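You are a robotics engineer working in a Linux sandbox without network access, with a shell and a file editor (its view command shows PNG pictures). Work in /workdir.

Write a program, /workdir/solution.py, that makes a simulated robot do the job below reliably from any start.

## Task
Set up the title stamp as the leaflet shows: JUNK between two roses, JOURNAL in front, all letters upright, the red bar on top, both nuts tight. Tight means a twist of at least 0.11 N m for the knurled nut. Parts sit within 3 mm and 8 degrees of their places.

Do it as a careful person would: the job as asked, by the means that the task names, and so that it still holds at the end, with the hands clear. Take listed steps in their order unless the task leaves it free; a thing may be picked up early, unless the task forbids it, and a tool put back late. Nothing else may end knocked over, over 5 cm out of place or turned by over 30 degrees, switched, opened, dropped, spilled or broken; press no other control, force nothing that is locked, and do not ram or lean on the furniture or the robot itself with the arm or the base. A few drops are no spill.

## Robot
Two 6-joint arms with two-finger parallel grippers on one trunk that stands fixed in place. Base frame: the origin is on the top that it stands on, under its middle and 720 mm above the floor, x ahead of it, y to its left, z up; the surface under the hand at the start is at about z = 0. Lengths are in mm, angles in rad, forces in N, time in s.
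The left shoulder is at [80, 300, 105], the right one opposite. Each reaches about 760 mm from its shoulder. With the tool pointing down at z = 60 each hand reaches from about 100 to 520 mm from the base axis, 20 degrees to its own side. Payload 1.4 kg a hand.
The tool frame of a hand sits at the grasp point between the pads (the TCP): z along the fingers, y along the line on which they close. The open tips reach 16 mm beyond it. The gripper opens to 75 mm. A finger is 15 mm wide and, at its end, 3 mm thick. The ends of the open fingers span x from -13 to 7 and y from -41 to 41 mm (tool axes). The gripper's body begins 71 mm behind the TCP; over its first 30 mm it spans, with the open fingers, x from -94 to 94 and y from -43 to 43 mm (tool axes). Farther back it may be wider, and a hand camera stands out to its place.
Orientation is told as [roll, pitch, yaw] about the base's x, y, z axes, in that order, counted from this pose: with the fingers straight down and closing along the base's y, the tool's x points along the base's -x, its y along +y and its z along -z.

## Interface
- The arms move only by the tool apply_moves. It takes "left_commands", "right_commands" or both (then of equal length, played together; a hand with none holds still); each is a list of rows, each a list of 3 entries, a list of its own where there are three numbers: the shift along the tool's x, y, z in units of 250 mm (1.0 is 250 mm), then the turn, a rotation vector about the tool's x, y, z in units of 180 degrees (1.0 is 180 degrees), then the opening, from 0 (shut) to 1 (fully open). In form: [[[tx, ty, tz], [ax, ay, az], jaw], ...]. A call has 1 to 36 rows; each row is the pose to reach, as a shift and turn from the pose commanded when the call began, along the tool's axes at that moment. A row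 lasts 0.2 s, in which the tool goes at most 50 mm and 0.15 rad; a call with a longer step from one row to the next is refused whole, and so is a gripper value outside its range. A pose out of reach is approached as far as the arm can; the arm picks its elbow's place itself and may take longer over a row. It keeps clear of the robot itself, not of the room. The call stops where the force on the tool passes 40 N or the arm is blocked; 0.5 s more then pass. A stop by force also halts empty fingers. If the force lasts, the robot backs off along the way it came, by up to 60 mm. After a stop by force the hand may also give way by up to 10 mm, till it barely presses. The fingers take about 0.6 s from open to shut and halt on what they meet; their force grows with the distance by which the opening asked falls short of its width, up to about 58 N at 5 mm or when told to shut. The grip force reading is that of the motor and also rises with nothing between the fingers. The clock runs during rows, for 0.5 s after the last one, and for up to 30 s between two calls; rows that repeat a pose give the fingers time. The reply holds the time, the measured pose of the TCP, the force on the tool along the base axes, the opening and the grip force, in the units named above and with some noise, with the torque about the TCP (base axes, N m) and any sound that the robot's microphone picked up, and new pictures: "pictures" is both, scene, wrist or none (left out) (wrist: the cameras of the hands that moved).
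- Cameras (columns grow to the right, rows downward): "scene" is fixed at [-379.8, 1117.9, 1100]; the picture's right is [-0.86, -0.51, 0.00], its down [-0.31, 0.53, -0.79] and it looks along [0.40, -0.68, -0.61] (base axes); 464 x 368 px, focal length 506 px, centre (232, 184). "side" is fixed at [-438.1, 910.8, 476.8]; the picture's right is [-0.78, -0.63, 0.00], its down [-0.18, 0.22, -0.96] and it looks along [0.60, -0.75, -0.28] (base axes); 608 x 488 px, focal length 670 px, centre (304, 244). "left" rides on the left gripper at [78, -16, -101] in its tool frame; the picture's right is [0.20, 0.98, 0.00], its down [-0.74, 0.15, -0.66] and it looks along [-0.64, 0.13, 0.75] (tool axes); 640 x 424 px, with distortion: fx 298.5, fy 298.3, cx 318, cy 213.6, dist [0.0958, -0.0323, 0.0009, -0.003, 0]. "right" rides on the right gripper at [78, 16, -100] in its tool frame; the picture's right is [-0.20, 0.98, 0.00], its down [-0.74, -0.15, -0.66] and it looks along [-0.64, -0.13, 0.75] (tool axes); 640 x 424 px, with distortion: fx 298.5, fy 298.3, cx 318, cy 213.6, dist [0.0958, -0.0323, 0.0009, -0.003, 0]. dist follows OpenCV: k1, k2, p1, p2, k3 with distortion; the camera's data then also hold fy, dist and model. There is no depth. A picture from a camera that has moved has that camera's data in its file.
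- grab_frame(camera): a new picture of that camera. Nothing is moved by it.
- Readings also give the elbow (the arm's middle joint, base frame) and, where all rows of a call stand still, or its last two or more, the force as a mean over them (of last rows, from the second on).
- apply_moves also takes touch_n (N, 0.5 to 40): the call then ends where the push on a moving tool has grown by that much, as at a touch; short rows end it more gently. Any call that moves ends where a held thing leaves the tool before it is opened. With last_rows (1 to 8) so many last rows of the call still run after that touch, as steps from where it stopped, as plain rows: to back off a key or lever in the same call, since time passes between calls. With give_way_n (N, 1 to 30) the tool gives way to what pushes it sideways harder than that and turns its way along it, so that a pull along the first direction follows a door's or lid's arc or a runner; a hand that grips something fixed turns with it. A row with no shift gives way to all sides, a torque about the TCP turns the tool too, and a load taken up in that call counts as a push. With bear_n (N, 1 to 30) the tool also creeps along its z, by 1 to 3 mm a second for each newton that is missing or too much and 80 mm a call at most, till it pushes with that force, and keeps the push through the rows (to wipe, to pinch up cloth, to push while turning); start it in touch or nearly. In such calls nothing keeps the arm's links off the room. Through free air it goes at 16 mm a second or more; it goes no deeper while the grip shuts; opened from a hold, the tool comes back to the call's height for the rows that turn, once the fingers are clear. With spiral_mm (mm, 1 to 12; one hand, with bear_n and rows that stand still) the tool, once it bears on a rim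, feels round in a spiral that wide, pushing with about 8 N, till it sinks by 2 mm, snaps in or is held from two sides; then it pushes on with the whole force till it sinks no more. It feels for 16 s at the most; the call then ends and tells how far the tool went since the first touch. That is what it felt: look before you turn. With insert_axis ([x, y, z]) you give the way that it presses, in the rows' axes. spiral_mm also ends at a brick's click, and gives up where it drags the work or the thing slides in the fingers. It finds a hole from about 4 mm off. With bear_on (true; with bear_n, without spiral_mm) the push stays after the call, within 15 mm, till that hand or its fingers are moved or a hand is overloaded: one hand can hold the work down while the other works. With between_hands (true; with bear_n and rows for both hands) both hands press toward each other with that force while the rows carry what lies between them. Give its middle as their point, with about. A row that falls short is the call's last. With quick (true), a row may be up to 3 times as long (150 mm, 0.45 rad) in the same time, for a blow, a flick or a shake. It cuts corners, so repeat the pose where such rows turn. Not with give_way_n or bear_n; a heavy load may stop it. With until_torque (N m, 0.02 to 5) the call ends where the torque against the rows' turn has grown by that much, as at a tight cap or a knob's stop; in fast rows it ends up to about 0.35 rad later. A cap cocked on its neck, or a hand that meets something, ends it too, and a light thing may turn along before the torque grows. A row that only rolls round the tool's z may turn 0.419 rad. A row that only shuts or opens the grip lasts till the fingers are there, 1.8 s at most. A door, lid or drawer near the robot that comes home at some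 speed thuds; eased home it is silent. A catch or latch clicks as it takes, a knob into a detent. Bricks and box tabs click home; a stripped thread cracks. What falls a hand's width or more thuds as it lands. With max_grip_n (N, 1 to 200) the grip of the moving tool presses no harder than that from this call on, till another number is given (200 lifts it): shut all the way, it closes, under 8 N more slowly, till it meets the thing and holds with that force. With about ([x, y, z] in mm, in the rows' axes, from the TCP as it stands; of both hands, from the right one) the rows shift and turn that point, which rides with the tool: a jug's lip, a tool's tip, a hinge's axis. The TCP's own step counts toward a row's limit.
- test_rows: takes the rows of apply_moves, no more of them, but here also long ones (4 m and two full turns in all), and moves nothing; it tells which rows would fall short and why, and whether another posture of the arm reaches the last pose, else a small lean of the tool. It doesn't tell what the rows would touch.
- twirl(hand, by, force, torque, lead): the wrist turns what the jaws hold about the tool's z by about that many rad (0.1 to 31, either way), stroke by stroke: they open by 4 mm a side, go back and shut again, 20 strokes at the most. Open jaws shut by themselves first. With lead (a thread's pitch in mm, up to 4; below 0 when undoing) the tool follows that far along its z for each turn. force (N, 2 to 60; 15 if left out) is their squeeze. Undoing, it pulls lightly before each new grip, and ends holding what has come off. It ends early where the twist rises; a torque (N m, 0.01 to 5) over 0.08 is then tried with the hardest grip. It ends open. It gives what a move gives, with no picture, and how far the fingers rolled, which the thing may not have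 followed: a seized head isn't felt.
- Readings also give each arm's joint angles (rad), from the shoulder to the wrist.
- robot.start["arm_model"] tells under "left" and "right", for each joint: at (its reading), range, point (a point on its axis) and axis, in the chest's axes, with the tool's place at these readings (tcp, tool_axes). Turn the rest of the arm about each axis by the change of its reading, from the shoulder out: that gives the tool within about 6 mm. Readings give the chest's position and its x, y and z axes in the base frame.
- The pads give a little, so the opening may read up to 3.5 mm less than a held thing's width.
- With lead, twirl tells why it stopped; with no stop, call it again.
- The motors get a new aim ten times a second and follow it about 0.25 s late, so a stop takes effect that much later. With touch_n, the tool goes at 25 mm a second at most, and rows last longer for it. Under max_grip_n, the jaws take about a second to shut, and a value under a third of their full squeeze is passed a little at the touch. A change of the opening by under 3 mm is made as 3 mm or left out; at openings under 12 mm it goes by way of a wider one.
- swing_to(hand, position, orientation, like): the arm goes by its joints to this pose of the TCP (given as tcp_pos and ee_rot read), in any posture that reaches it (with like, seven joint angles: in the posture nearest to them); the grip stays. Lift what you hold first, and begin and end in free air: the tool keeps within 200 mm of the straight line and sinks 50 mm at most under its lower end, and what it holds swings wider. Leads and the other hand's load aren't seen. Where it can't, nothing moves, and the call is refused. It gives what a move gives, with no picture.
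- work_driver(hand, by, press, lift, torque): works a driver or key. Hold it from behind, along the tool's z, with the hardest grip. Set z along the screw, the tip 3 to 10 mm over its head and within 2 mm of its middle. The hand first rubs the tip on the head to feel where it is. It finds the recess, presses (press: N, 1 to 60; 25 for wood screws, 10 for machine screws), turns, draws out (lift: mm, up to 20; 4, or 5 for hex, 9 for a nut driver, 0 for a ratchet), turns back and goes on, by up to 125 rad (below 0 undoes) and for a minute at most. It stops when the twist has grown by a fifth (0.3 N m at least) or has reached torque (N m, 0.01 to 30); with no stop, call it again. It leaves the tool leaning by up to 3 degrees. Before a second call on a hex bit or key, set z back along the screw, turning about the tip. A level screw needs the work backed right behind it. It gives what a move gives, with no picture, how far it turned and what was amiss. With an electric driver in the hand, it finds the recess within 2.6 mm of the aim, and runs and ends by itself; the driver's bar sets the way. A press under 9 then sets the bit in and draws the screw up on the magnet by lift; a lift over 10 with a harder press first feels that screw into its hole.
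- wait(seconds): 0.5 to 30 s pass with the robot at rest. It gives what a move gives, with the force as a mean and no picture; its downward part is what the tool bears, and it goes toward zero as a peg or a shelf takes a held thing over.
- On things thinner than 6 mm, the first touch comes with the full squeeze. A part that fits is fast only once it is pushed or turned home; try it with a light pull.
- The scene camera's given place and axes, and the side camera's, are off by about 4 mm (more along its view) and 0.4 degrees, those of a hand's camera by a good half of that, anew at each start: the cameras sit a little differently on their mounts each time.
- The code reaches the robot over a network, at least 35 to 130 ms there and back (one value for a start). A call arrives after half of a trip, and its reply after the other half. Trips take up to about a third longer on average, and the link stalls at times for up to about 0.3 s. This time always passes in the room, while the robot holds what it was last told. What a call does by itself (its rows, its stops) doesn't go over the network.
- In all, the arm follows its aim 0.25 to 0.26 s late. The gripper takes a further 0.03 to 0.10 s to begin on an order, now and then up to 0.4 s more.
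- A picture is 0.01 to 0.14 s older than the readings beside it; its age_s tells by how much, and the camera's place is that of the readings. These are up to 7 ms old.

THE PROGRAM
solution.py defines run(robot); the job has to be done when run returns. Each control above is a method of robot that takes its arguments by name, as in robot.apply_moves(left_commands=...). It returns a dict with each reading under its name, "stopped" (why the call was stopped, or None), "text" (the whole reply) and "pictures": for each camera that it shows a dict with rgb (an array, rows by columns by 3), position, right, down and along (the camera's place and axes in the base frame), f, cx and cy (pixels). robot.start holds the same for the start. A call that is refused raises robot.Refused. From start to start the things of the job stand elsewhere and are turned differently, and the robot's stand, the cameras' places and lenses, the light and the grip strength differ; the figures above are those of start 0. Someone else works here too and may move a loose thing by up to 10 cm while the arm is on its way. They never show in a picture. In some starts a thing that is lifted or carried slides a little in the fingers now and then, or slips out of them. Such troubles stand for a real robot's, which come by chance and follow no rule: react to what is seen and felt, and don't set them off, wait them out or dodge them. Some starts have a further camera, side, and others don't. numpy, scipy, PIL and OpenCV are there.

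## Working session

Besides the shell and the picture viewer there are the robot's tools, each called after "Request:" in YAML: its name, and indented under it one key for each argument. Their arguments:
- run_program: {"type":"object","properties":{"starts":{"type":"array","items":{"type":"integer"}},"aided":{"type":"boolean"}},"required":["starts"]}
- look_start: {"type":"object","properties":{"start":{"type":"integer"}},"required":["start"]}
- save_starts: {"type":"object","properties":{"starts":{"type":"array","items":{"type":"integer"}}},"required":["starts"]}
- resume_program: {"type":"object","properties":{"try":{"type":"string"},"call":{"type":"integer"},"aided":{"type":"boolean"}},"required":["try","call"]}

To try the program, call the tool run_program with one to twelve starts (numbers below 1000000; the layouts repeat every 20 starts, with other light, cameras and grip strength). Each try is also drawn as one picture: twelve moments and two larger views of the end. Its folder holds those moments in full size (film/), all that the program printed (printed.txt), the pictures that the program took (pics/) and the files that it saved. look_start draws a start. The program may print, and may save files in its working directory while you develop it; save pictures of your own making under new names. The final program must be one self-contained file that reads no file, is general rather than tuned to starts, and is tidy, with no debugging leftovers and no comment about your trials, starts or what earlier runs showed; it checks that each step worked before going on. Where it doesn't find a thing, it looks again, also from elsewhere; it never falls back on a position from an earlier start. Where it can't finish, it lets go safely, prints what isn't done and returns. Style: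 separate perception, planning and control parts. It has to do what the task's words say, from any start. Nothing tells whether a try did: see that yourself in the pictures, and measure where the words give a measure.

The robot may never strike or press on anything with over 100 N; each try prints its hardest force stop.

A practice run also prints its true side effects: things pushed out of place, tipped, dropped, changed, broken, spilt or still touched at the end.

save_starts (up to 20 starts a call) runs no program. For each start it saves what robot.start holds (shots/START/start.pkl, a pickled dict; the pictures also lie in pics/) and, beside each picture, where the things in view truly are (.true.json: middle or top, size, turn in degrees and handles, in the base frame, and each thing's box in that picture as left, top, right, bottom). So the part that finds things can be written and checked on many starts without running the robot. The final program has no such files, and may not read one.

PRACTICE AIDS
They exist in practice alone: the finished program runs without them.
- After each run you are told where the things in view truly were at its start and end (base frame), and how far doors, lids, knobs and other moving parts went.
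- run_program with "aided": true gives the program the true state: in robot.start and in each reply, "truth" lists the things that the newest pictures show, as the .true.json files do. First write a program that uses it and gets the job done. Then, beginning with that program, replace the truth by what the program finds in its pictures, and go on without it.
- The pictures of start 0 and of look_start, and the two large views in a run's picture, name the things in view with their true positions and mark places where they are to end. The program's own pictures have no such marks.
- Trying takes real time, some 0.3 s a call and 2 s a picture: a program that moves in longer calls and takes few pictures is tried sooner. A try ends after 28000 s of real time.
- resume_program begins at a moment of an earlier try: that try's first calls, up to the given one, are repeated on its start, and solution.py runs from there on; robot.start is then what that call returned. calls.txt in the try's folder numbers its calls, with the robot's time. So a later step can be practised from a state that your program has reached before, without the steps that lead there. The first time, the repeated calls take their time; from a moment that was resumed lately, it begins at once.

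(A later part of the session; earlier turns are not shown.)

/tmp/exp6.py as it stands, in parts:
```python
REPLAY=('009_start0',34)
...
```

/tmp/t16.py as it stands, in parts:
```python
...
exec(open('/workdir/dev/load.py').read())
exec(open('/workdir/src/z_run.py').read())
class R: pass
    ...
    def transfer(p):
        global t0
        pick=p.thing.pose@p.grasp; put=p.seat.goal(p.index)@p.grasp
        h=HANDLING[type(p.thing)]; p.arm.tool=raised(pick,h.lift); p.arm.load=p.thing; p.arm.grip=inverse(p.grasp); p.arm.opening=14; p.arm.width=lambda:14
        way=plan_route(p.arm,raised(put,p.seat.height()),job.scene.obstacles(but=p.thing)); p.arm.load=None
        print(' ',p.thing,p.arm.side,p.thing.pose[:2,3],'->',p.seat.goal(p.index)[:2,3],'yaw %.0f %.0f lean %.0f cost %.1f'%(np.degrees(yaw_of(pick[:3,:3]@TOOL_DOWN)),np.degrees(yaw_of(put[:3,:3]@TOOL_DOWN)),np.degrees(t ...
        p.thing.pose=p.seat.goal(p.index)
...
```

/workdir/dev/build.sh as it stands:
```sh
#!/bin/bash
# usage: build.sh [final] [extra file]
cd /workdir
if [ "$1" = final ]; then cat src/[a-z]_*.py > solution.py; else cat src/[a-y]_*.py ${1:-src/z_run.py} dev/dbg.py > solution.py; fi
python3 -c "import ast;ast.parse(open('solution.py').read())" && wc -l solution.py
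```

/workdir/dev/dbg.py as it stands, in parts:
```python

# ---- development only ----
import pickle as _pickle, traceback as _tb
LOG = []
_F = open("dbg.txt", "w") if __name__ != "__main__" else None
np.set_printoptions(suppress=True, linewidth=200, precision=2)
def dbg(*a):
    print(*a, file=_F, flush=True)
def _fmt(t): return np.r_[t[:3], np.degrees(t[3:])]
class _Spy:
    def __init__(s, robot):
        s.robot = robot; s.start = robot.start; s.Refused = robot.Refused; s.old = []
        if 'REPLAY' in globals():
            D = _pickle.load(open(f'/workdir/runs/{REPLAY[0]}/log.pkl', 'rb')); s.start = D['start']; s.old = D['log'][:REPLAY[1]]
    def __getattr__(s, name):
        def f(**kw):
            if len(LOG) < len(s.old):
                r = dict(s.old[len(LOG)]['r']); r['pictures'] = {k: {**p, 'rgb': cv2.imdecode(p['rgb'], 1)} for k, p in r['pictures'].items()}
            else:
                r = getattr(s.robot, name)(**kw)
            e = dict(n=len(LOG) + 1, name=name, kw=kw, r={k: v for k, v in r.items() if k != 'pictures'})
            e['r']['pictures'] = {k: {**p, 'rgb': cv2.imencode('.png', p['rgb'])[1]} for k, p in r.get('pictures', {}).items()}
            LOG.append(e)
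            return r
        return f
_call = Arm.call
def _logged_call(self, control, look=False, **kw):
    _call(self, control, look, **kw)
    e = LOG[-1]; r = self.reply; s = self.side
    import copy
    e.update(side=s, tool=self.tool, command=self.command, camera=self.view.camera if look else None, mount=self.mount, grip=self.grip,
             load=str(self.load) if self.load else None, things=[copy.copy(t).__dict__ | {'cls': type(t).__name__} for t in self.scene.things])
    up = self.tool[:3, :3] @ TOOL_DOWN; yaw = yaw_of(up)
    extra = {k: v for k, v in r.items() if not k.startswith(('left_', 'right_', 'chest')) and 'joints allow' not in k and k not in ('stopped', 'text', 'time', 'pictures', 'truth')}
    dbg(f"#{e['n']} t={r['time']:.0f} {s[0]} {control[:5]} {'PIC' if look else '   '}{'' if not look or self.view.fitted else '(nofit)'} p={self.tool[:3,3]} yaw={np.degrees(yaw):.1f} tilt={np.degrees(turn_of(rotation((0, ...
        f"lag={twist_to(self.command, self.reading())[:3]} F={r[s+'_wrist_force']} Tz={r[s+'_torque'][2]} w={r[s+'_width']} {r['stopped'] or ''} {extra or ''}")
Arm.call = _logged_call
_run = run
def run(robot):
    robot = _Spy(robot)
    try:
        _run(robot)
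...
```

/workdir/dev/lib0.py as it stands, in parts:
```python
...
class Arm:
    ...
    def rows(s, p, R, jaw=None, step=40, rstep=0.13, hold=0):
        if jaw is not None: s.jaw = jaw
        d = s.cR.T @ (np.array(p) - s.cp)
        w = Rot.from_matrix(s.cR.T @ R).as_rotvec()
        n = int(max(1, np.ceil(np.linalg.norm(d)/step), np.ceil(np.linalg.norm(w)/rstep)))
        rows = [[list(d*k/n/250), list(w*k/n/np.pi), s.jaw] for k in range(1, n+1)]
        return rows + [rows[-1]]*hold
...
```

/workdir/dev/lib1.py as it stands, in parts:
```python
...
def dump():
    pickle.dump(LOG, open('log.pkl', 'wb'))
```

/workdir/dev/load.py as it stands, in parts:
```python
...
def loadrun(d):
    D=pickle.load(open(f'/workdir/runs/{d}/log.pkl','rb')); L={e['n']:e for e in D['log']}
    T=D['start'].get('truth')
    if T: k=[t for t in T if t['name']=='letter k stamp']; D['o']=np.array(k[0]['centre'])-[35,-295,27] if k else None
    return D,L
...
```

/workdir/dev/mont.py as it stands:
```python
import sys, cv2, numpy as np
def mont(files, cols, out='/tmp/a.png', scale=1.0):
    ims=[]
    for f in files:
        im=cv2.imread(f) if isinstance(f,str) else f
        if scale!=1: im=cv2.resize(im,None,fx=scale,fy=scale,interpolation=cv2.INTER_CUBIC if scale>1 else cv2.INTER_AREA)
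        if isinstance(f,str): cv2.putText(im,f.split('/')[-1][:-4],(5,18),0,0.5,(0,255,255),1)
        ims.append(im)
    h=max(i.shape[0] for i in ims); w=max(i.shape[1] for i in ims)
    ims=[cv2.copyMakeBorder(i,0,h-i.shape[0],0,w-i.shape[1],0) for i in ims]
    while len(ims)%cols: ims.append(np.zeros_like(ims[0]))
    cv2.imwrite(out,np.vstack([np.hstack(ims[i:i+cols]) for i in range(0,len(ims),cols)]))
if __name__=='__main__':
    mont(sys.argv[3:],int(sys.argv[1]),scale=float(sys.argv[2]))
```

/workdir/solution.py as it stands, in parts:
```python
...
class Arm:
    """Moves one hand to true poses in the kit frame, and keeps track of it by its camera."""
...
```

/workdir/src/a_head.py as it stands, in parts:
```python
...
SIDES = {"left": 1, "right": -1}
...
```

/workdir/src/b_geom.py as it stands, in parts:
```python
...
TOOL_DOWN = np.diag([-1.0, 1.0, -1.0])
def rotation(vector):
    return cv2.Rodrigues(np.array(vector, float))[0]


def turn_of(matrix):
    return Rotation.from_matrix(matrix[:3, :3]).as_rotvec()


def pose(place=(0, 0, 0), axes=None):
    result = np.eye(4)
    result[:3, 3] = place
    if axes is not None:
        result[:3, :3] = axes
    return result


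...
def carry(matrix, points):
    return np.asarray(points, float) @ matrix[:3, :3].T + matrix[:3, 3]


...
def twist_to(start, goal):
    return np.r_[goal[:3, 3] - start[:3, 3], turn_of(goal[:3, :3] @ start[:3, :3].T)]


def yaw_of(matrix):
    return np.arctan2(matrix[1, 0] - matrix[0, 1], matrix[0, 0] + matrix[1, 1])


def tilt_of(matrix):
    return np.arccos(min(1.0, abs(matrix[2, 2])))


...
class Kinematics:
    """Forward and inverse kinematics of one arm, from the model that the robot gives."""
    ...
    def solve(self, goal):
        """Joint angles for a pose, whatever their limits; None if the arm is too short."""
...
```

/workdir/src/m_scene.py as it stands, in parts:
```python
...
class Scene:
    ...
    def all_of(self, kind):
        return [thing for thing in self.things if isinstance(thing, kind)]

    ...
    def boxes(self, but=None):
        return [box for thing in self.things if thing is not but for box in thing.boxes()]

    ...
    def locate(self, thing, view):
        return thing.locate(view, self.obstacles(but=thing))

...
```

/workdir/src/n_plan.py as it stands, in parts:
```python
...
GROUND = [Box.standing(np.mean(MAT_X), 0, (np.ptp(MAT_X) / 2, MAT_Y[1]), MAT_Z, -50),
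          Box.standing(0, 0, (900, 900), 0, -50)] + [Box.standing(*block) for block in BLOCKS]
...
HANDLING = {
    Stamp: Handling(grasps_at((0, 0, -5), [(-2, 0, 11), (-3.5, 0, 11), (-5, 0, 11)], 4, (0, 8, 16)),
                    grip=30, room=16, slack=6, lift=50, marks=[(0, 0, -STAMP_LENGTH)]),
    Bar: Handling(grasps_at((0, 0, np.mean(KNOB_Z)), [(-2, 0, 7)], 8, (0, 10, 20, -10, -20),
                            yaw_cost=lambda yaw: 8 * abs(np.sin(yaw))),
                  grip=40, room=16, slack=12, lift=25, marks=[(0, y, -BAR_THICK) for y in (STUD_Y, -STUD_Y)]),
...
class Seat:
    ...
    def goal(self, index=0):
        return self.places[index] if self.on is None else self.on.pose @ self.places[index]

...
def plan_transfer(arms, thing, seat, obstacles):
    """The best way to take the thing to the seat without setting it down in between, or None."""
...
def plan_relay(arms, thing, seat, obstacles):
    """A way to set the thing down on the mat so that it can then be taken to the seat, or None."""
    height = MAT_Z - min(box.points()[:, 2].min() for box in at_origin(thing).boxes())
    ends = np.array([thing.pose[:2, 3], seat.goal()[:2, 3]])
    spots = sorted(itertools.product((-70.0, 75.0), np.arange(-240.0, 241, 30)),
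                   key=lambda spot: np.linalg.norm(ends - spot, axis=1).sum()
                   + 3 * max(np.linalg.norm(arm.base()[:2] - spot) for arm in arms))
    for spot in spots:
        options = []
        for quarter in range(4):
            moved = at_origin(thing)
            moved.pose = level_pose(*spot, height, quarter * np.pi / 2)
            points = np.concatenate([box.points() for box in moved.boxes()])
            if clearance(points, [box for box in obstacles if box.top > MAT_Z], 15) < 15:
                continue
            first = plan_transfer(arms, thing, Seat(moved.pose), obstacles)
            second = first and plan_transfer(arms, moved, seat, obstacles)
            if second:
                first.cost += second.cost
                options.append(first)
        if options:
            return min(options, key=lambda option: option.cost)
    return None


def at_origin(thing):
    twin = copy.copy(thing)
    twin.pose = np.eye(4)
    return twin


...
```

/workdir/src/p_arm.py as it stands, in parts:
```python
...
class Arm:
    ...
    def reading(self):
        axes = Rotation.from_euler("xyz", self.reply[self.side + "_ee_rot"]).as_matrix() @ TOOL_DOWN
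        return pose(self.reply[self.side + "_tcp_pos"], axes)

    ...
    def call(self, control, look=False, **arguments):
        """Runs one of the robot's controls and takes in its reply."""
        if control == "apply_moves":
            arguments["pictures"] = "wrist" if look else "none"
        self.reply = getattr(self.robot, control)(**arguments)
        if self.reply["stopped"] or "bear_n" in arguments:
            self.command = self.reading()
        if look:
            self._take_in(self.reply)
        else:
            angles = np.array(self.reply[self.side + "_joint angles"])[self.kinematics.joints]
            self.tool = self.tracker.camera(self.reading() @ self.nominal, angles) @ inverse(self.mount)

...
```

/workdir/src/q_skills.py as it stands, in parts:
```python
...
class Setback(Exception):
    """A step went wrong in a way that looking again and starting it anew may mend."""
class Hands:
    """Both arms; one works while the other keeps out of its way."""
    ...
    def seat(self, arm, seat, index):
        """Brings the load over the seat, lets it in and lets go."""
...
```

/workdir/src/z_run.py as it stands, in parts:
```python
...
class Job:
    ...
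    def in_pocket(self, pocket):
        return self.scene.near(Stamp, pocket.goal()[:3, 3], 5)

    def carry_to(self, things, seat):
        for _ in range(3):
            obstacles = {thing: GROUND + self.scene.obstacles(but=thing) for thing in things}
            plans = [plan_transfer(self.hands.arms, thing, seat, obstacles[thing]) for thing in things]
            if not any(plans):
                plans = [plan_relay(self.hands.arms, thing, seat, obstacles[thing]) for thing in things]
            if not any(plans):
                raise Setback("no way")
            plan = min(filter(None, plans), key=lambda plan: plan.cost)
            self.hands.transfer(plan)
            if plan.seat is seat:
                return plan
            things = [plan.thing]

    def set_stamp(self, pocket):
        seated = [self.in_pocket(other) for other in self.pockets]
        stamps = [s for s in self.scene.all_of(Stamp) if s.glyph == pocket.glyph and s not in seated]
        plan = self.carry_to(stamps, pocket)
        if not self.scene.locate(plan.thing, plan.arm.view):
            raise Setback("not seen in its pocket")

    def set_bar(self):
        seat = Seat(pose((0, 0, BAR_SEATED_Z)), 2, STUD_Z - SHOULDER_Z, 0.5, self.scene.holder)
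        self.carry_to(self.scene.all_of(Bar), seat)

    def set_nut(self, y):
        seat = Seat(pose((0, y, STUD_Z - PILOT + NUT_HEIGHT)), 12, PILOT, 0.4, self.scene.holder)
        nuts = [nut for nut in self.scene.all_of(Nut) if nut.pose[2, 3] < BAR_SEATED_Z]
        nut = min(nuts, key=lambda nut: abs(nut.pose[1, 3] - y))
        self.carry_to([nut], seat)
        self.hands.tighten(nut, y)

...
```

```bash
cd /workdir && python3 - <<'E'
def sub(path, old, new, n=1):
    s=open(path).read(); assert s.count(old)>=1, (path, old); open(path,'w').write(s.replace(old,new) if n==0 else s.replace(old,new,n))
sub('src/n_plan.py','''def at_origin(thing):''','''def plan_next(arms, scene, things, seats):
    """The next move toward filling the first seat, from things that would all do for all the seats."""
    def best(thing, seat):
        obstacles = GROUND + scene.obstacles(but=thing)
        return plan_transfer(arms, thing, seat, obstacles) or plan_relay(arms, thing, seat, obstacles)

    plans = [[best(thing, seat) for thing in things] for seat in seats[:len(things)]]
    choices = [[row[i] for row, i in zip(plans, order)]
               for order in itertools.permutations(range(len(things)), len(plans))]
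    choices = [choice for choice in choices if choice and choice[0]]
    return min(choices, key=lambda choice: sum(plan.cost if plan else 99 for plan in choice), default=[None])[0]


def at_origin(thing):''')
sub('src/n_plan.py','first.cost += second.cost','first.cost += second.cost + 4')
z='src/z_run.py'
s=open(z).read()
s=s[:s.index('    def carry_to')]+'''    def carry_to(self, things, seats):
        for _ in range(3):
            plan = plan_next(self.hands.arms, self.scene, things, seats)
            if plan is None:
                raise Setback("no way")
            self.hands.transfer(plan)
            if plan.seat is seats[0]:
                return plan
            things = [plan.thing]

    def set_stamp(self, pocket):
        seated = [self.in_pocket(other) for other in self.pockets]
        stamps = [s for s in self.scene.all_of(Stamp) if s.glyph == pocket.glyph and s not in seated]
        plan = self.carry_to(stamps, [p for p in self.pockets if p.glyph == pocket.glyph and not self.in_pocket(p)])
'''+s[s.index('        if not self.scene.locate(plan.thing'):]
s=s.replace('self.scene.all_of(Bar), seat)','self.scene.all_of(Bar), [seat])').replace('self.carry_to([nut], seat)','self.carry_to([nut], [seat])')
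open(z,'w').write(s)
open('dev/dbg.py','w').write('''

# ---- development only ----
import pickle as _pickle, traceback as _tb, time as _time
LOG = []
_F = open("dbg.txt", "w") if __name__ != "__main__" else None
np.set_printoptions(suppress=True, linewidth=200, precision=1)
def dbg(*a):
    print(*a, file=_F, flush=True)
def _fmt(t): return np.r_[t[:3], np.degrees(t[3:])]
_O = [None]; _T0 = _time.time()
class _Spy:
    def __init__(s, robot):
        s.robot = robot; s.start = robot.start; s.Refused = robot.Refused; s.old = []
        if 'REPLAY' in globals():
            D = _pickle.load(open(f'/workdir/runs/{REPLAY[0]}/log.pkl', 'rb')); s.start = D['start']; s.old = D['log'][:REPLAY[1]]
        T = [t for t in s.start.get('truth', []) if 'stamp' in t['name']]
        if T:
            c = np.array([t['centre'] for t in T]); k = [t for t in T if t['name'] == 'letter k stamp']
            _O[0] = np.array(k[0]['centre']) - [35, -295, 27] if k else None
    def __getattr__(s, name):
        def f(**kw):
            if len(LOG) < len(s.old):
                r = dict(s.old[len(LOG)]['r']); r['pictures'] = {k: {**p, 'rgb': cv2.imdecode(p['rgb'], 1)} for k, p in r['pictures'].items()}
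            else:
                r = getattr(s.robot, name)(**kw)
            e = dict(n=len(LOG) + 1, name=name, kw=kw, r={k: v for k, v in r.items() if k != 'pictures'})
            e['r']['pictures'] = {k: {**p, 'rgb': cv2.imencode('.png', p['rgb'])[1]} for k, p in r.get('pictures', {}).items()}
            LOG.append(e)
            return r
        return f
def _truth_of(thing, r):
    T = r.get('truth')
    if not T or _O[0] is None: return ''
    key = {'rose stamp': 'rose'}.get(str(thing), 'letter ' + thing.glyph.lower() if isinstance(thing, Stamp) else str(thing))
    c = thing.boxes()[0].middle[:3, 3] if not isinstance(thing, Bar) else carry(thing.pose, (0, 0, 12))
    T = sorted((t for t in T if key in t['name']), key=lambda t: np.linalg.norm(t['centre'] - _O[0] - c))
    return f"TRUE d={T[0]['centre'] - _O[0] - c} tilt {T[0]['tilt']} vs {np.degrees(tilt_of(thing.pose)):.0f}" if T else 'TRUE -'
_call = Arm.call
def _logged_call(self, control, look=False, **kw):
    _call(self, control, look, **kw)
    e = LOG[-1]; r = self.reply; s = self.side
    e.update(side=s, tool=self.tool, command=self.command, camera=self.view.camera if look else None, mount=self.mount, grip=self.grip, holder=self.scene.holder.pose,
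             load=str(self.load) if self.load else None, things=[copy.deepcopy(t.__dict__) | {'cls': type(t).__name__, 'held': t is self.load} for t in self.scene.things])
    up = self.tool[:3, :3] @ TOOL_DOWN; yaw = yaw_of(up)
    extra = {k: v for k, v in r.items() if not k.startswith(('left_', 'right_', 'chest', 'stopped')) and 'joints allow' not in k and k not in ('text', 'time', 'pictures', 'truth')}
    opts = ''.join(' ' + k[:5] for k in ('touch_n', 'bear_n', 'spiral_mm', 'until_torque') if k in kw)
    dbg(f"#{e['n']} t={r['time']:.0f} {s[0]}{opts} {'PIC' if look else ''}{'' if not look or self.view.fitted else '(nofit)'} {self.tool[:3,3]} y={np.degrees(yaw):.0f} {np.degrees(turn_of(rotation((0,0,-yaw))@up))[:2]} "
        f"F={r[s+'_wrist_force']} w={r[s+'_width']} {(r['stopped'] or '')[:90]} {extra or ''} {'REACH' if 'reach' in r['text'] else ''}"
        + (f" m={carry(self.load.pose, HANDLING[type(self.load)].marks).ravel()} {_truth_of(self.load, r)}" if self.load and look else ''))
Arm.call = _logged_call
_init = Setback.__init__
def _setback(self, *a):
    _init(self, *a); dbg('SETBACK', *a)
Setback.__init__ = _setback
_transfer = Hands.transfer
def _logged_transfer(self, p):
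    dbg(f'== {p.thing} {p.arm.side} {p.thing.pose[:3, 3]} -> {p.seat.goal(p.index)[:3, 3]} lean {np.degrees(tilt_of(p.grasp)):.0f} cost {p.cost:.1f} holder {_fmt(twist_to(np.eye(4), self.scene.holder.pose))[[0, 1, 5]]} wall {_time.time() - _T0:.0f}')
    _transfer(self, p)
Hands.transfer = _logged_transfer
_run = run
def run(robot):
    robot = _Spy(robot)
    try:
        _run(robot)
    except Exception:
        dbg(_tb.format_exc()); print(_tb.format_exc()[-300:])
    finally:
        dbg(f'END wall {_time.time() - _T0:.0f} cpu {_time.process_time():.0f}')
        _pickle.dump(dict(start=robot.start, log=LOG), open('log.pkl', 'wb'))
''')
E
python3 /tmp/t16.py 6 | cut -c1-120; dev/build.sh
```

```text
layout 6 [ 275. -120.    0.]
  rose stamp left [ 35. 295.] -> [21.  47.5] yaw 0 -90 lean 8 cost 3.4 x -5.7 [103] 0.9s
  stamp J right [ -25. -245.] -> [21.  28.5] yaw 90 90 lean 0 cost 4.4 x -5.0 [122, 122, 104] 0.2s
  stamp U right [ 35. 145.] -> [21.   9.5] yaw 0 90 lean 0 cost 3.1 x -5.0 [104] 0.5s
  stamp N left [ 35. 245.] -> [21.  -9.5] yaw -0 -90 lean 16 cost 8.0 x -3.4 [103] 0.2s
  stamp K right [  35. -295.] -> [ 21.  -28.5] yaw 90 90 lean 0 cost 5.1 x -5.0 [104] 0.0s
  rose stamp right [ -25. -195.] -> [ 21.  -47.5] yaw 0 90 lean 0 cost 1.7 x -5.0 [122, 122, 104] 0.1s
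  stamp J left [-25. 295.] -> [-21.  57.] yaw 0 0 lean 0 cost 1.8 x -5.0 [104] 0.0s
  stamp O left [-25. 245.] -> [-21.  38.] yaw -90 -90 lean 8 cost 4.0 x -2.7 [104] 0.0s
  stamp U right [ -25. -295.] -> [-70. 120.] yaw -90 90 lean 0 cost 7.3 x -5.0 [104, 64] 0.2s
  stamp U right [-70. 120.] -> [-21.  19.] yaw -0 90 lean 0 cost 2.3 x -5.0 [104] 0.0s
  stamp R right [  35. -145.] -> [-21.   0.] yaw 90 90 lean 0 cost 2.5 x -5.0 [122, 122, 104] 0.0s
  stamp N right [-25. 195.] -> [-21. -19.] yaw 180 90 lean 0 cost 6.4 x -5.0 [104] 0.0s
  stamp A right [-25. 145.] -> [-21. -38.] yaw 90 90 lean 0 cost 2.3 x -5.0 [104] 0.0s
  stamp L right [  35. -195.] -> [-21. -57.] yaw 90 90 lean 0 cost 3.1 x -5.0 [122, 122, 104] 0.0s
  pressure bar right [110.   0.] -> [0. 0.] yaw 0 0 lean 0 cost 1.2 x -2.0 [90, 108] 0.0s
  knurled nut right [ 85. 139.] -> [ 0. 82.] yaw 60 60 lean 0 cost 2.9 x 0.0 [75, 94] 0.1s
  knurled nut right [ 105. -156.] -> [  0. -82.] yaw 0 30 lean 0 cost 1.2 x 0.0 [75, 94] 0.1s
1741 solution.py
```

Request:
run_program:
  starts: [0]
  aided: true

```text
start 0: the program ran to its end; ended at 158 s after 88 calls; force stops 0; side effects: none; picture: runs/012_start0/film.png
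truly, at the start (base frame, mm): rose stamp middle [310.0, 325.0, 27.0], turned -90.0 degrees; letter j stamp middle [250.0, 325.0, 27.0], turned -90.0 degrees; letter u stamp middle [250.0, -265.0, 27.0], turned 0.0 degrees; letter n stamp middle [250.0, 225.0, 27.0], turned 0.0 degrees; letter k stamp middle [310.0, -265.0, 27.0], turned -90.0 degrees; rose stamp middle [250.0, -165.0, 27.0], turned -180.0 degrees; letter j stamp middle [250.0, -215.0, 27.0], turned -90.0 degrees; letter o stamp middle [250.0, 275.0, 27.0], turned -90.0 degrees; letter u stamp middle [310.0, 175.0, 27.0], turned -180.0 degrees; letter r stamp middle [310.0, -115.0, 27.0], turned -90.0 degrees; letter n stamp middle [310.0, 275.0, 27.0], turned 0.0 degrees; letter a stamp middle [250.0, 175.0, 27.0], turned -90.0 degrees; letter l stamp middle [310.0, -165.0, 27.0], turned -90.0 degrees; pressure bar middle [385.0, 30.0, 31.0], turned -90.0 degrees; knurled nut middle [380.0, 186.0, 12.0], turned -90.0 degrees; knurled nut middle [380.0, -126.0, 12.0], turned -90.0 degrees
truly, at the end (base frame, mm): rose stamp middle [296.0, 78.0, 27.0], turned -90.0 degrees; letter j stamp middle [250.0, 325.0, 27.0], turned -90.0 degrees; letter u stamp middle [296.0, 40.0, 27.0], turned -90.0 degrees; letter n stamp middle [250.0, 225.0, 27.0], turned 0.0 degrees; letter k stamp middle [296.0, 1.0, 27.0], turned -89.0 degrees; rose stamp middle [250.0, -165.0, 27.0], turned 180.0 degrees; letter j stamp middle [296.0, 58.0, 27.0], turned -90.0 degrees; letter o stamp middle [250.0, 275.0, 27.0], turned -90.0 degrees; letter u stamp middle [310.0, 175.0, 27.0], turned 180.0 degrees; letter r stamp middle [310.0, -115.0, 27.0], turned -90.0 degrees; letter n stamp middle [296.0, 21.0, 27.0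], turned -90.0 degrees; letter a stamp middle [250.0, 175.0, 27.0], turned -90.0 degrees; letter l stamp middle [310.0, -165.0, 27.0], turned -90.0 degrees; pressure bar middle [385.0, 30.0, 31.0], turned -90.0 degrees; knurled nut middle [380.0, 186.0, 12.0], turned -90.0 degrees; knurled nut middle [380.0, -126.0, 12.0], turned -90.0 degrees
stamp(pocket)
    ~~~~~~~~~~~~~~^^^^^^^^
  File "solution.py", line 1644, in set_stamp
    plan = self.carry_to(stamps, [p for p in self.pockets if p.glyph == pocket.glyph and not self.in_pocket(p)])
  File "solution.py", line 1635, in carry_to
    raise Setback("no way")
<run_path>.Setback: no way
```

```bash
cd /workdir; cut -c1-200 runs/012_start0/dbg.txt
```

```text
#1 t=2 l PIC(nofit) [269.6 109.8 150.1] y=-17 [-0.2  0.1] F=[-2.0, 2.2, -1.7] w=0.0   
#2 t=5 l  [-52.7 285.6 139.7] y=0 [ 0.  -0.2] F=[2.4, 0.2, 1.7] w=0.0   
#3 t=7 r PIC(nofit) [ 271.  -109.9  149. ] y=17 [ 0.3 -0. ] F=[-1.4, -1.4, -0.9] w=0.0   
#4 t=9 r PIC [  23.5 -238.6  125.9] y=-0 [-0.3 -0.2] F=[-0.7, -0.8, 0.5] w=0.0   
#5 t=11 r PIC [ 104.7 -119.4  123.8] y=0 [ 2.9 -5. ] F=[1.0, 1.2, 1.4] w=0.0   
#6 t=14 r  [ -50.3 -341.   138.6] y=-0 [-0.  -0.2] F=[2.0, -0.3, 1.2] w=0.0   
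#7 t=16 l PIC [104.    2.1 125.8] y=-0 [-5.8 -6.6] F=[-4.3, 3.1, -3.0] w=0.0   
#8 t=19 l PIC [106.  119.9 125.1] y=1 [-0.1 -0.3] F=[3.9, -2.5, 1.5] w=0.0   
#9 t=21 l PIC [ 20.4 235.9 125.9] y=0 [0.  0.1] F=[2.1, -0.4, 1.3] w=0.0   
== rose stamp left [ 35.2 295.1  48. ] -> [21.  47.5 48. ] lean 0 cost 0.7 holder [0. 0. 0.] wall 20
#10 t=23 l PIC [ 29.  295.6  79.6] y=0 [ 0.1 -0. ] F=[0.0, -0.7, 0.2] w=30.0   
#11 t=25 l touch PIC [ 31.2 296.   55.1] y=0 [ 0.1 -0.1] F=[0.6, 0.2, 1.8] w=30.0   
#12 t=27 l PIC [ 30.8 295.9  54.2] y=0 [0.1 0.1] F=[-1.4, 1.2, 1.4] w=13.3   
#13 t=29 l  [ 32.7 294.9 102.6] y=-0 [0.1 0.1] F=[-0.5, 0.6, -1.2] w=13.3   
#14 t=31 l PIC [ 17.2  47.4 101.8] y=-0 [-0.1 -0.1] F=[-2.9, 1.2, -1.0] w=13.3    m=[21.8 46.2 53.6] TRUE d=[-0.8  0.7  0.4] tilt 1 vs 0
#15 t=33 l touch PIC [15.5 48.9 75.3] y=-0 [0.1 0.2] F=[-0.8, -0.1, 0.5] w=13.3    m=[19.9 47.9 27.2] TRUE d=[-0.9  0.1  0.8] tilt 1 vs 0
#16 t=34 l touch PIC [16.7 48.5 73.1] y=-0 [0.1 0.1] F=[-0.2, 0.1, 0.5] w=13.3    m=[21.1 47.6 25. ] TRUE d=[-0.1  0.5  1. ] tilt 1 vs 0
#17 t=36 l touch PIC [16.7 48.6 53.7] y=0 [0.1 0.1] F=[0.1, -0.7, 4.6] w=13.3    m=[21.1 47.6  5.5] TRUE d=[-0.1  0.4  0.5] tilt 1 vs 0
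#18 t=37 l  [16.6 48.5 54. ] y=0 [0.1 0.1] F=[-0.1, 0.1, 0.1] w=20.4   
#19 t=38 l PIC [16.7 49.9 78.8] y=0 [0.2 0.2] F=[-0.1, 0.5, -0.6] w=20.4   
== stamp J right [ -25.  -244.8   48. ] -> [21.  28.6 48. ] lean 8 cost 3.2 holder [0.  0.1 0. ] wall 41
#20 t=41 l  [-54.4 284.4 138.5] y=0 [ 0.1 -0.1] F=[2.0, 0.8, 0.2] w=20.4   
#21 t=44 r PIC [ -26.  -256.6   78.8] y=89 [ 0.3 -7.8] F=[-1.0, -0.5, 0.6] w=30.0   
#22 t=46 r PIC [ -25.5 -251.4   78.2] y=91 [-0. -8.] F=[-1.6, -0.5, -1.1] w=30.0   
#23 t=47 r touch PIC [ -24.  -250.5   55. ] y=92 [ 0.1 -8.2] F=[-0.3, -0.1, 0.9] w=30.0   
#24 t=49 r PIC [ -24.  -250.6   53.2] y=92 [ 0.2 -8.1] F=[-2.0, -0.3, 0.3] w=13.3   
#25 t=51 r  [ -24.9 -250.7  101.7] y=92 [ 0.  -8.2] F=[1.5, 0.6, 0.4] w=13.3   
#26 t=54 r PIC [ 24.6  23.2 102.5] y=90 [ 0.1 -7.7] F=[0.7, 0.7, 0.7] w=13.3    m=[24.9 28.9 55.3] TRUE d=[ 0.2 -0.  -0.3] tilt 0 vs 0
#27 t=55 r PIC [ 21.6  22.7 101.5] y=90 [ 0.3 -7.8] F=[-2.3, -3.5, -1.3] w=13.3    m=[21.6 28.4 54.2] TRUE d=[ 0.3 -0.5  0.8] tilt 0 vs 0
#28 t=57 r touch PIC [20.5 21.2 70.5] y=90 [ 0.3 -7.8] F=[2.6, 2.7, 0.4] w=13.2    m=[20.5 26.9 23.2] TRUE d=[-0.6 -0.  -0.2] tilt 1 vs 0
#29 t=58 r touch PIC [21.7 23.2 73.2] y=90 [ 0.  -8.3] F=[0.0, -1.5, -0.8] w=13.2    m=[22.  29.3 26.1] TRUE d=[ 0.  -0.3 -0.1] tilt 0 vs 0
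#30 t=59 r touch PIC [20.4 22.  71.8] y=90 [ 0.1 -8.1] F=[2.4, 3.4, 0.2] w=13.2    m=[20.6 28.  24.5] TRUE d=[-0.6  0.   0.5] tilt 0 vs 0
#31 t=60 r touch PIC [20.6 22.3 53. ] y=90 [-0.1 -8.4] F=[2.8, 2.6, 1.5] w=13.2    m=[21.  28.5  5.8] TRUE d=[ 0.1 -0.4  0.2] tilt 0 vs 0
#32 t=62 r  [19.2 21.2 53.9] y=90 [-0.  -8.2] F=[-0.9, -3.2, -0.4] w=20.2   
#33 t=63 r PIC [20.2 23.1 82.2] y=90 [ 0.  -8.2] F=[-0.8, -2.9, -0.6] w=20.2   
== stamp U right [ -25.1 -295.1   48. ] -> [-70. -30.  48.] lean 0 cost 6.8 holder [-0.1 -0.   0.2] wall 68
#34 t=68 r PIC [ -29.8 -294.3   79. ] y=0 [ 0.2 -0.1] F=[-0.4, -0.1, 0.1] w=30.2   
#35 t=69 r touch PIC [ -30.7 -294.9   53.8] y=0 [ 0.3 -0. ] F=[-0.2, -0.1, 1.0] w=30.2   
#36 t=71 r PIC [ -30.4 -295.4   53.2] y=-0 [0.2 0.1] F=[1.1, 1.3, 0.0] w=13.2   
#37 t=73 r  [ -29.5 -294.8  102.6] y=-0 [0.1 0. ] F=[-0.7, -0.9, -0.6] w=13.2   
#38 t=75 r PIC [-74.8 -32.6  65.6] y=0 [ 0.4 -0. ] F=[0.3, 0.0, 0.6] w=13.2    m=[-69.1 -32.1  18.4] TRUE d=[0.2 0.1 0.6] tilt 1 vs 0
#39 t=77 r touch PIC [-74.8 -30.3  54.5] y=-0 [-0.2  0.3] F=[-1.6, -1.8, -0.3] w=13.2    m=[-69.4 -30.3   7.3] TRUE d=[0.4 0.1 0.7] tilt 0 vs 0
#40 t=78 r touch PIC [-75.7 -30.1  53. ] y=-0 [0.3 0.1] F=[1.9, 0.6, 3.2] w=13.2    m=[-70.1 -29.6   5.8] TRUE d=[ 0.1 -0.4  0.2] tilt 0 vs 0
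#41 t=79 r  [-76.2 -30.6  52.5] y=-0 [0.  0.1] F=[0.2, 1.7, -0.2] w=20.2   
#42 t=80 r PIC [-75.4 -29.4  76.2] y=-0 [0.1 0.1] F=[0.3, 0.5, -1.1] w=20.2   
== stamp U left [-70. -30.  48.] -> [20.8  9.5 48. ] lean 0 cost 1.9 holder [-0.2  0.   0. ] wall 87
#43 t=83 r  [ -48.8 -340.9  139.5] y=-0 [-0.2 -0.1] F=[-1.6, 0.0, -1.2] w=20.2   
#44 t=85 l PIC [-69.7 -29.3  78.9] y=-0 [-0.   0.1] F=[-1.1, 3.0, -0.2] w=30.2   
#45 t=87 l touch PIC [-70.9 -29.8  56.2] y=-0 [-0.   0.1] F=[0.2, 0.3, 1.3] w=30.2   
#46 t=88 l touch PIC [-73.  -30.8  54.3] y=-1 [ 0.  -0.1] F=[0.2, 0.4, 0.7] w=30.2   
#47 t=89 l touch PIC [-73.8 -29.   51.8] y=-1 [0.2 0.1] F=[0.5, -1.9, 0.7] w=30.2   
#48 t=90 l touch PIC [-72.9 -28.9  52.9] y=-1 [ 0.1 -0. ] F=[1.0, -2.0, -0.2] w=30.2   
#49 t=92 l PIC [-72.1 -29.6  54. ] y=-1 [-0.  -0.1] F=[0.3, -0.8, 0.9] w=13.3   
#50 t=93 l  [-72.3 -29.8 102. ] y=-1 [ 0.1 -0.1] F=[0.1, 0.8, -1.1] w=13.3   
#51 t=97 l PIC [ 17.    7.1 104.4] y=-91 [ 0. -0.] F=[2.3, -1.9, 0.3] w=13.3    m=[16.9  5.  56.4] TRUE d=[ 0.1 -0.  -0.4] tilt 0 vs 0
#52 t=98 l PIC [ 20.6  12.3 103.5] y=-91 [-0.1  0.2] F=[1.6, -3.2, 0.3] w=13.3    m=[20.4 10.4 55.6] TRUE d=[ 0.6 -0.3 -0.6] tilt 0 vs 0
#53 t=100 l touch PIC [20.6 13.  73.3] y=-91 [ 0.1 -0.2] F=[1.0, -0.6, 1.0] w=13.3    m=[20.6 10.7 25.3] TRUE d=[ 0.5  0.2 -0.3] tilt 0 vs 0
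#54 t=101 l touch PIC [21.6 11.6 73.9] y=-91 [ 0.3 -0.4] F=[-2.3, 2.1, -0.5] w=13.3    m=[21.7  9.2 25.9] TRUE d=[ 0.4 -0.3  0.1] tilt 1 vs 0
#55 t=102 l touch PIC [22.6 10.4 73.1] y=-91 [ 0.1 -0.2] F=[-2.3, 3.0, -0.7] w=13.2    m=[22.6  8.2 25.1] TRUE d=[ 0.5 -0.2 -0.1] tilt 0 vs 0
#56 t=103 l touch PIC [22.  11.1 72.1] y=-91 [-0.1  0. ] F=[1.4, -0.1, 1.1] w=13.2    m=[21.8  9.1 24.1] TRUE d=[ 0.2 -0.  -0.1] tilt 0 vs 0
#57 t=104 l touch PIC [21.5 11.6 72.2] y=-91 [-0.2  0.2] F=[-0.7, 0.0, -0.6] w=13.2    m=[21.2  9.7 24.2] TRUE d=[-0.3  0.4 -0.2] tilt 0 vs 0
#58 t=106 l touch PIC [20.4 11.9 54. ] y=-91 [ 0.2 -0.3] F=[1.3, -2.3, 3.0] w=13.2    m=[20.4  9.6  6. ] TRUE d=[ 0.7  0.3 -0. ] tilt 0 vs 0
#59 t=107 l  [20.2 13.1 53. ] y=-91 [ 0.  -0.2] F=[-0.1, 0.9, -0.6] w=20.2   
#60 t=108 l PIC [20.2 12.  79. ] y=-91 [ 0.1 -0.1] F=[1.1, 0.3, -1.0] w=20.2   
== stamp N left [ 35.1 244.9  48. ] -> [20.7 -9.7 48. ] lean 0 cost 1.0 holder [-0.3 -0.1 -0.2] wall 117
#61 t=112 l PIC [ 33.3 245.   78.9] y=-0 [ 0.1 -0. ] F=[0.7, 0.0, 1.0] w=30.2   
#62 t=114 l touch PIC [ 32.5 244.8  54.6] y=0 [ 0.1 -0.1] F=[0.6, 0.0, 1.1] w=30.2   
#63 t=116 l PIC [ 32.6 244.3  53.7] y=0 [-0.1 -0.1] F=[-1.1, 0.8, -0.4] w=13.3   
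#64 t=118 l  [ 32.7 244.2 102.4] y=0 [-0.1 -0.1] F=[0.1, 0.6, -2.1] w=13.3   
#65 t=121 l PIC [ 17.7  -8.4 102.9] y=-89 [ 0.1 -0.2] F=[-2.3, 2.9, -1.1] w=13.3    m=[ 18.5 -11.   55.3] TRUE d=[-0.4 -0.  -0.3] tilt 1 vs 0
#66 t=123 l touch PIC [17.8 -5.2 74.2] y=-90 [-0.3  0.2] F=[0.6, -2.1, 1.3] w=13.2    m=[18.2 -7.4 26.6] TRUE d=[-0.3  0.5  0.4] tilt 1 vs 0
#67 t=124 l touch PIC [21.1 -7.4 73.6] y=-90 [ 0.  -0.2] F=[-0.9, 0.3, 0.5] w=13.2    m=[ 21.8 -10.   25.9] TRUE d=[ 0.3 -0.   0.1] tilt 1 vs 0
#68 t=126 l touch PIC [20.8 -7.  71.8] y=-90 [-0.1 -0. ] F=[-1.4, 1.6, 0.1] w=13.2    m=[21.4 -9.5 24.1] TRUE d=[-0.4  0.5 -0.1] tilt 1 vs 0
#69 t=126 l touch PIC [21.3 -7.8 72.3] y=-90 [-0.  -0.1] F=[-1.2, 2.0, -0.7] w=13.2    m=[ 22.  -10.4  24.7] TRUE d=[0.  0.4 0.3] tilt 1 vs 0
#70 t=128 l touch PIC [21.1 -7.8 72.2] y=-90 [-0.  -0.1] F=[1.3, -1.5, 0.4] w=13.2    m=[ 21.8 -10.3  24.6] TRUE d=[0.3 0.3 0.4] tilt 1 vs 0
#71 t=129 l touch PIC [21.1 -7.7 72.3] y=-90 [-0.  -0.1] F=[1.3, -1.8, -0.4] w=13.2    m=[ 21.8 -10.3  24.6] TRUE d=[0.3 0.3 0.4] tilt 1 vs 0
#72 t=130 l touch PIC [20.  -6.3 72.1] y=-90 [-0.2  0. ] F=[2.1, -2.4, 0.5] w=13.2    m=[20.6 -8.7 24.4] TRUE d=[-0.6 -0.3 -0.4] tilt 1 vs 0
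#73 t=131 l touch PIC [20.  -6.6 56.2] y=-90 [-0.1 -0.2] F=[0.7, -0.4, 1.3] w=13.2    m=[20.7 -9.2  8.5] TRUE d=[-0.7  0.1  0.5] tilt 1 vs 0
#74 t=132 l touch PIC [20.3 -6.7 53.7] y=-90 [-0.2 -0. ] F=[-0.4, 0.3, 5.8] w=13.2    m=[20.8 -9.2  6. ] TRUE d=[-0.8  0.2 -0. ] tilt 1 vs 0
#75 t=134 l  [21.  -5.5 53.5] y=-90 [-0.2 -0.1] F=[0.0, -1.8, 0.6] w=20.2   
#76 t=135 l PIC [20.4 -7.8 76.7] y=-90 [-0.2  0.1] F=[-0.7, 2.2, -2.0] w=20.2   
== stamp K right [  35.1 -295.2   48. ] -> [ 19.9 -28.8  47.8] lean 0 cost 2.8 holder [-0.7 -0.3 -0.2] wall 145
#77 t=139 l  [-52.4 286.8 139. ] y=0 [-0.  -0.2] F=[-0.8, -0.1, -1.2] w=20.2   
#78 t=142 r PIC [  35.3 -298.1   79.8] y=89 [-0.1 -0.2] F=[-0.2, -1.2, 0.1] w=30.2   
#79 t=144 r touch PIC [  34.9 -299.4   53.1] y=90 [-0.1 -0. ] F=[-0.4, 1.0, 1.7] w=30.2   
#80 t=146 r PIC [  34.7 -299.8   52.4] y=90 [ 0.1 -0. ] F=[0.5, 0.0, -0.1] w=13.2   
#81 t=147 r  [  34.7 -301.2  100.7] y=90 [ 0.1 -0. ] F=[-0.9, -0.2, -0.7] w=13.2   
#82 t=150 r PIC [ 21.  -30.2 101. ] y=91 [-0.1 -0.1] F=[-3.3, -5.1, -1.8] w=13.2    m=[ 21.4 -25.2  54.6] TRUE d=[-0.3  0.2  0.4] tilt 1 vs 0
#83 t=151 r PIC [ 19.2 -32.7 100.4] y=91 [0.1 0.3] F=[2.8, 3.4, 0.5] w=13.2    m=[ 19.3 -28.   53.9] TRUE d=[-0.3 -0.1  0.1] tilt 0 vs 0
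#84 t=153 r touch PIC [ 16.6 -35.6  71.6] y=91 [0.  0.2] F=[2.6, 3.7, 1.0] w=13.2    m=[ 16.9 -30.8  25.1] TRUE d=[ 0.1 -0.3 -0.1] tilt 0 vs 0
#85 t=154 r touch PIC [ 18.4 -33.2  72.9] y=91 [-0.2 -0.2] F=[-0.7, -2.5, -0.4] w=13.2    m=[ 18.9 -28.   26.5] TRUE d=[ 0.2 -0.9  0.5] tilt 1 vs 0
#86 t=155 r touch PIC [ 20.2 -33.4  52. ] y=91 [-0.6 -0.1] F=[-0.5, 0.8, 4.9] w=13.2    m=[ 20.9 -28.3   5.7] TRUE d=[ 0.3 -0.7  0.3] tilt 1 vs 1
#87 t=157 r  [ 18.4 -34.9  50.8] y=91 [ 0.  -0.1] F=[-1.4, -1.5, -0.7] w=20.2   
#88 t=158 r PIC [ 18.8 -34.8  75.5] y=91 [0.3 0.4] F=[0.9, 0.5, -2.0] w=20.2   
SETBACK no way
Traceback (most recent call last):
  File "solution.py", line 1736, in run
    _run(robot)
    ~~~~^^^^^^^
  File "solution.py", line 1671, in run
    Job(robot).do()
    ~~~~~~~~~~~~~^^
  File "solution.py", line 1663, in do
    self.set_stamp(pocket)
    ~~~~~~~~~~~~~~^^^^^^^^
  File "solution.py", line 1644, in set_stamp
    plan = self.carry_to(stamps, [p for p in self.pockets if p.glyph == pocket.glyph and not self.in_pocket(p)])
  File "solution.py", line 1635, in carry_to
    raise Setback("no way")
<run_path>.Setback: no way

END wall 165 cpu 15
```

```bash
cd /workdir && cat > /tmp/t17.py <<'E'
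exec(open('/workdir/dev/load.py').read())
import matplotlib; matplotlib.use('Agg'); import matplotlib.pyplot as plt
D,L=loadrun(sys.argv[1])
e=L[max(L)]
print([(t.get('glyph',t['cls']),np.round(t['pose'][:2,3])) for t in e['things']]); print(e['holder'])
fig,ax=plt.subplots(4,3,figsize=(18,13))
for si,side in enumerate(SIDES):
    k=Kinematics(D['start'],side); prev=None; rows=[]
    for n,e in L.items():
        if e['side']!=side: continue
        r=e['r']; q=np.array(r[side+'_joint angles'])[k.joints]
        rd=pose(r[side+'_tcp_pos'],Rotation.from_euler('xyz',r[side+'_ee_rot']).as_matrix()@TOOL_DOWN)
        qr=k.solve(rd); qc=k.solve(e['command'])
        if prev is not None and not r['stopped'] and qr is not None and qc is not None and prev[0] is not None: rows.append((qc-prev[0],qc-qr,qr-prev[0]))
        prev=(qr,)
    R=np.degrees(np.array(rows))
    for j in range(6):
        a=ax[2*si+j//3,j%3]; a.plot(np.arcsinh(R[:,0,j]/.3),R[:,1,j],'.'); a.grid(); a.set_title(f'{side} {j}: lag vs asinh(asked/0.3deg)')
plt.tight_layout(); plt.savefig('/tmp/a.png',dpi=80)
E
python3 /tmp/t17.py 012_start0
```

```text
Traceback (most recent call last):
  File "/tmp/t17.py", line 2, in <module>
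    import matplotlib; matplotlib.use('Agg'); import matplotlib.pyplot as plt
    ^^^^^^^^^^^^^^^^^
ModuleNotFoundError: No module named 'matplotlib'
```

```bash
cd /workdir && cat >> dev/load.py <<'E'
def scatter(x,y,title,xr=None,yr=None,W=560,H=300,col=None):
    x=np.array(x);y=np.array(y); xr=xr or (x.min()-1e-6,x.max()+1e-6); yr=yr or (y.min()-1e-6,y.max()+1e-6)
    im=np.full((H,W,3),255,np.uint8); px=lambda a:int((a-xr[0])/(xr[1]-xr[0])*(W-20)+10); py=lambda b:int(H-10-(b-yr[0])/(yr[1]-yr[0])*(H-20))
    cv2.line(im,(px(0),0),(px(0),H),(190,190,190)); cv2.line(im,(0,py(0)),(W,py(0)),(190,190,190)); cv2.rectangle(im,(0,0),(W-1,H-1),(0,0,0))
    for i,(a,b) in enumerate(zip(x,y)): cv2.circle(im,(px(a),py(b)),2,(200,0,0) if col is None else col[i],-1)
    cv2.putText(im,f'{title} x[{xr[0]:.2f},{xr[1]:.2f}] y[{yr[0]:.2f},{yr[1]:.2f}]',(5,15),0,.45,(0,0,200),1,cv2.LINE_AA); return im
E
sed -i '/matplotlib/d; /plt.subplots/d; /plt.tight/d' /tmp/t17.py && sed -i "s/^        a=ax.*/        ims.append(scatter(np.arcsinh(R[:,0,j]\/.3),R[:,1,j],f'{side} {j} lag vs asinh(asked\/.3)',yr=(-1,1)))/; s/^for si,side/ims=[]\nfor si,side/" /tmp/t17.py && echo "mont(ims,3)" >> /tmp/t17.py && python3 /tmp/t17.py 012_start0
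```

```text
[('R', array([  35., -145.])), ('J', array([20., 28.])), ('L', array([  35., -195.])), ('M', array([  35., -245.])), ('K', array([ 20., -28.])), ('U', array([20., 10.])), ('Nut', array([ 105., -156.])), ('Bar', array([113.,  -2.])), ('N', array([21., -9.])), ('Nut', array([105., 156.])), ('O', array([-25., 245.])), ('J', array([-25., 295.])), ('E', array([ 35., 195.])), ('U', array([ 35., 145.])), ('*', array([21., 48.]))]
[[ 0.96  0.   -0.   -1.62]
 [-0.    1.   -0.   -0.15]
 [-0.   -0.    0.99  0.  ]
 [ 0.    0.    0.    1.  ]]
```

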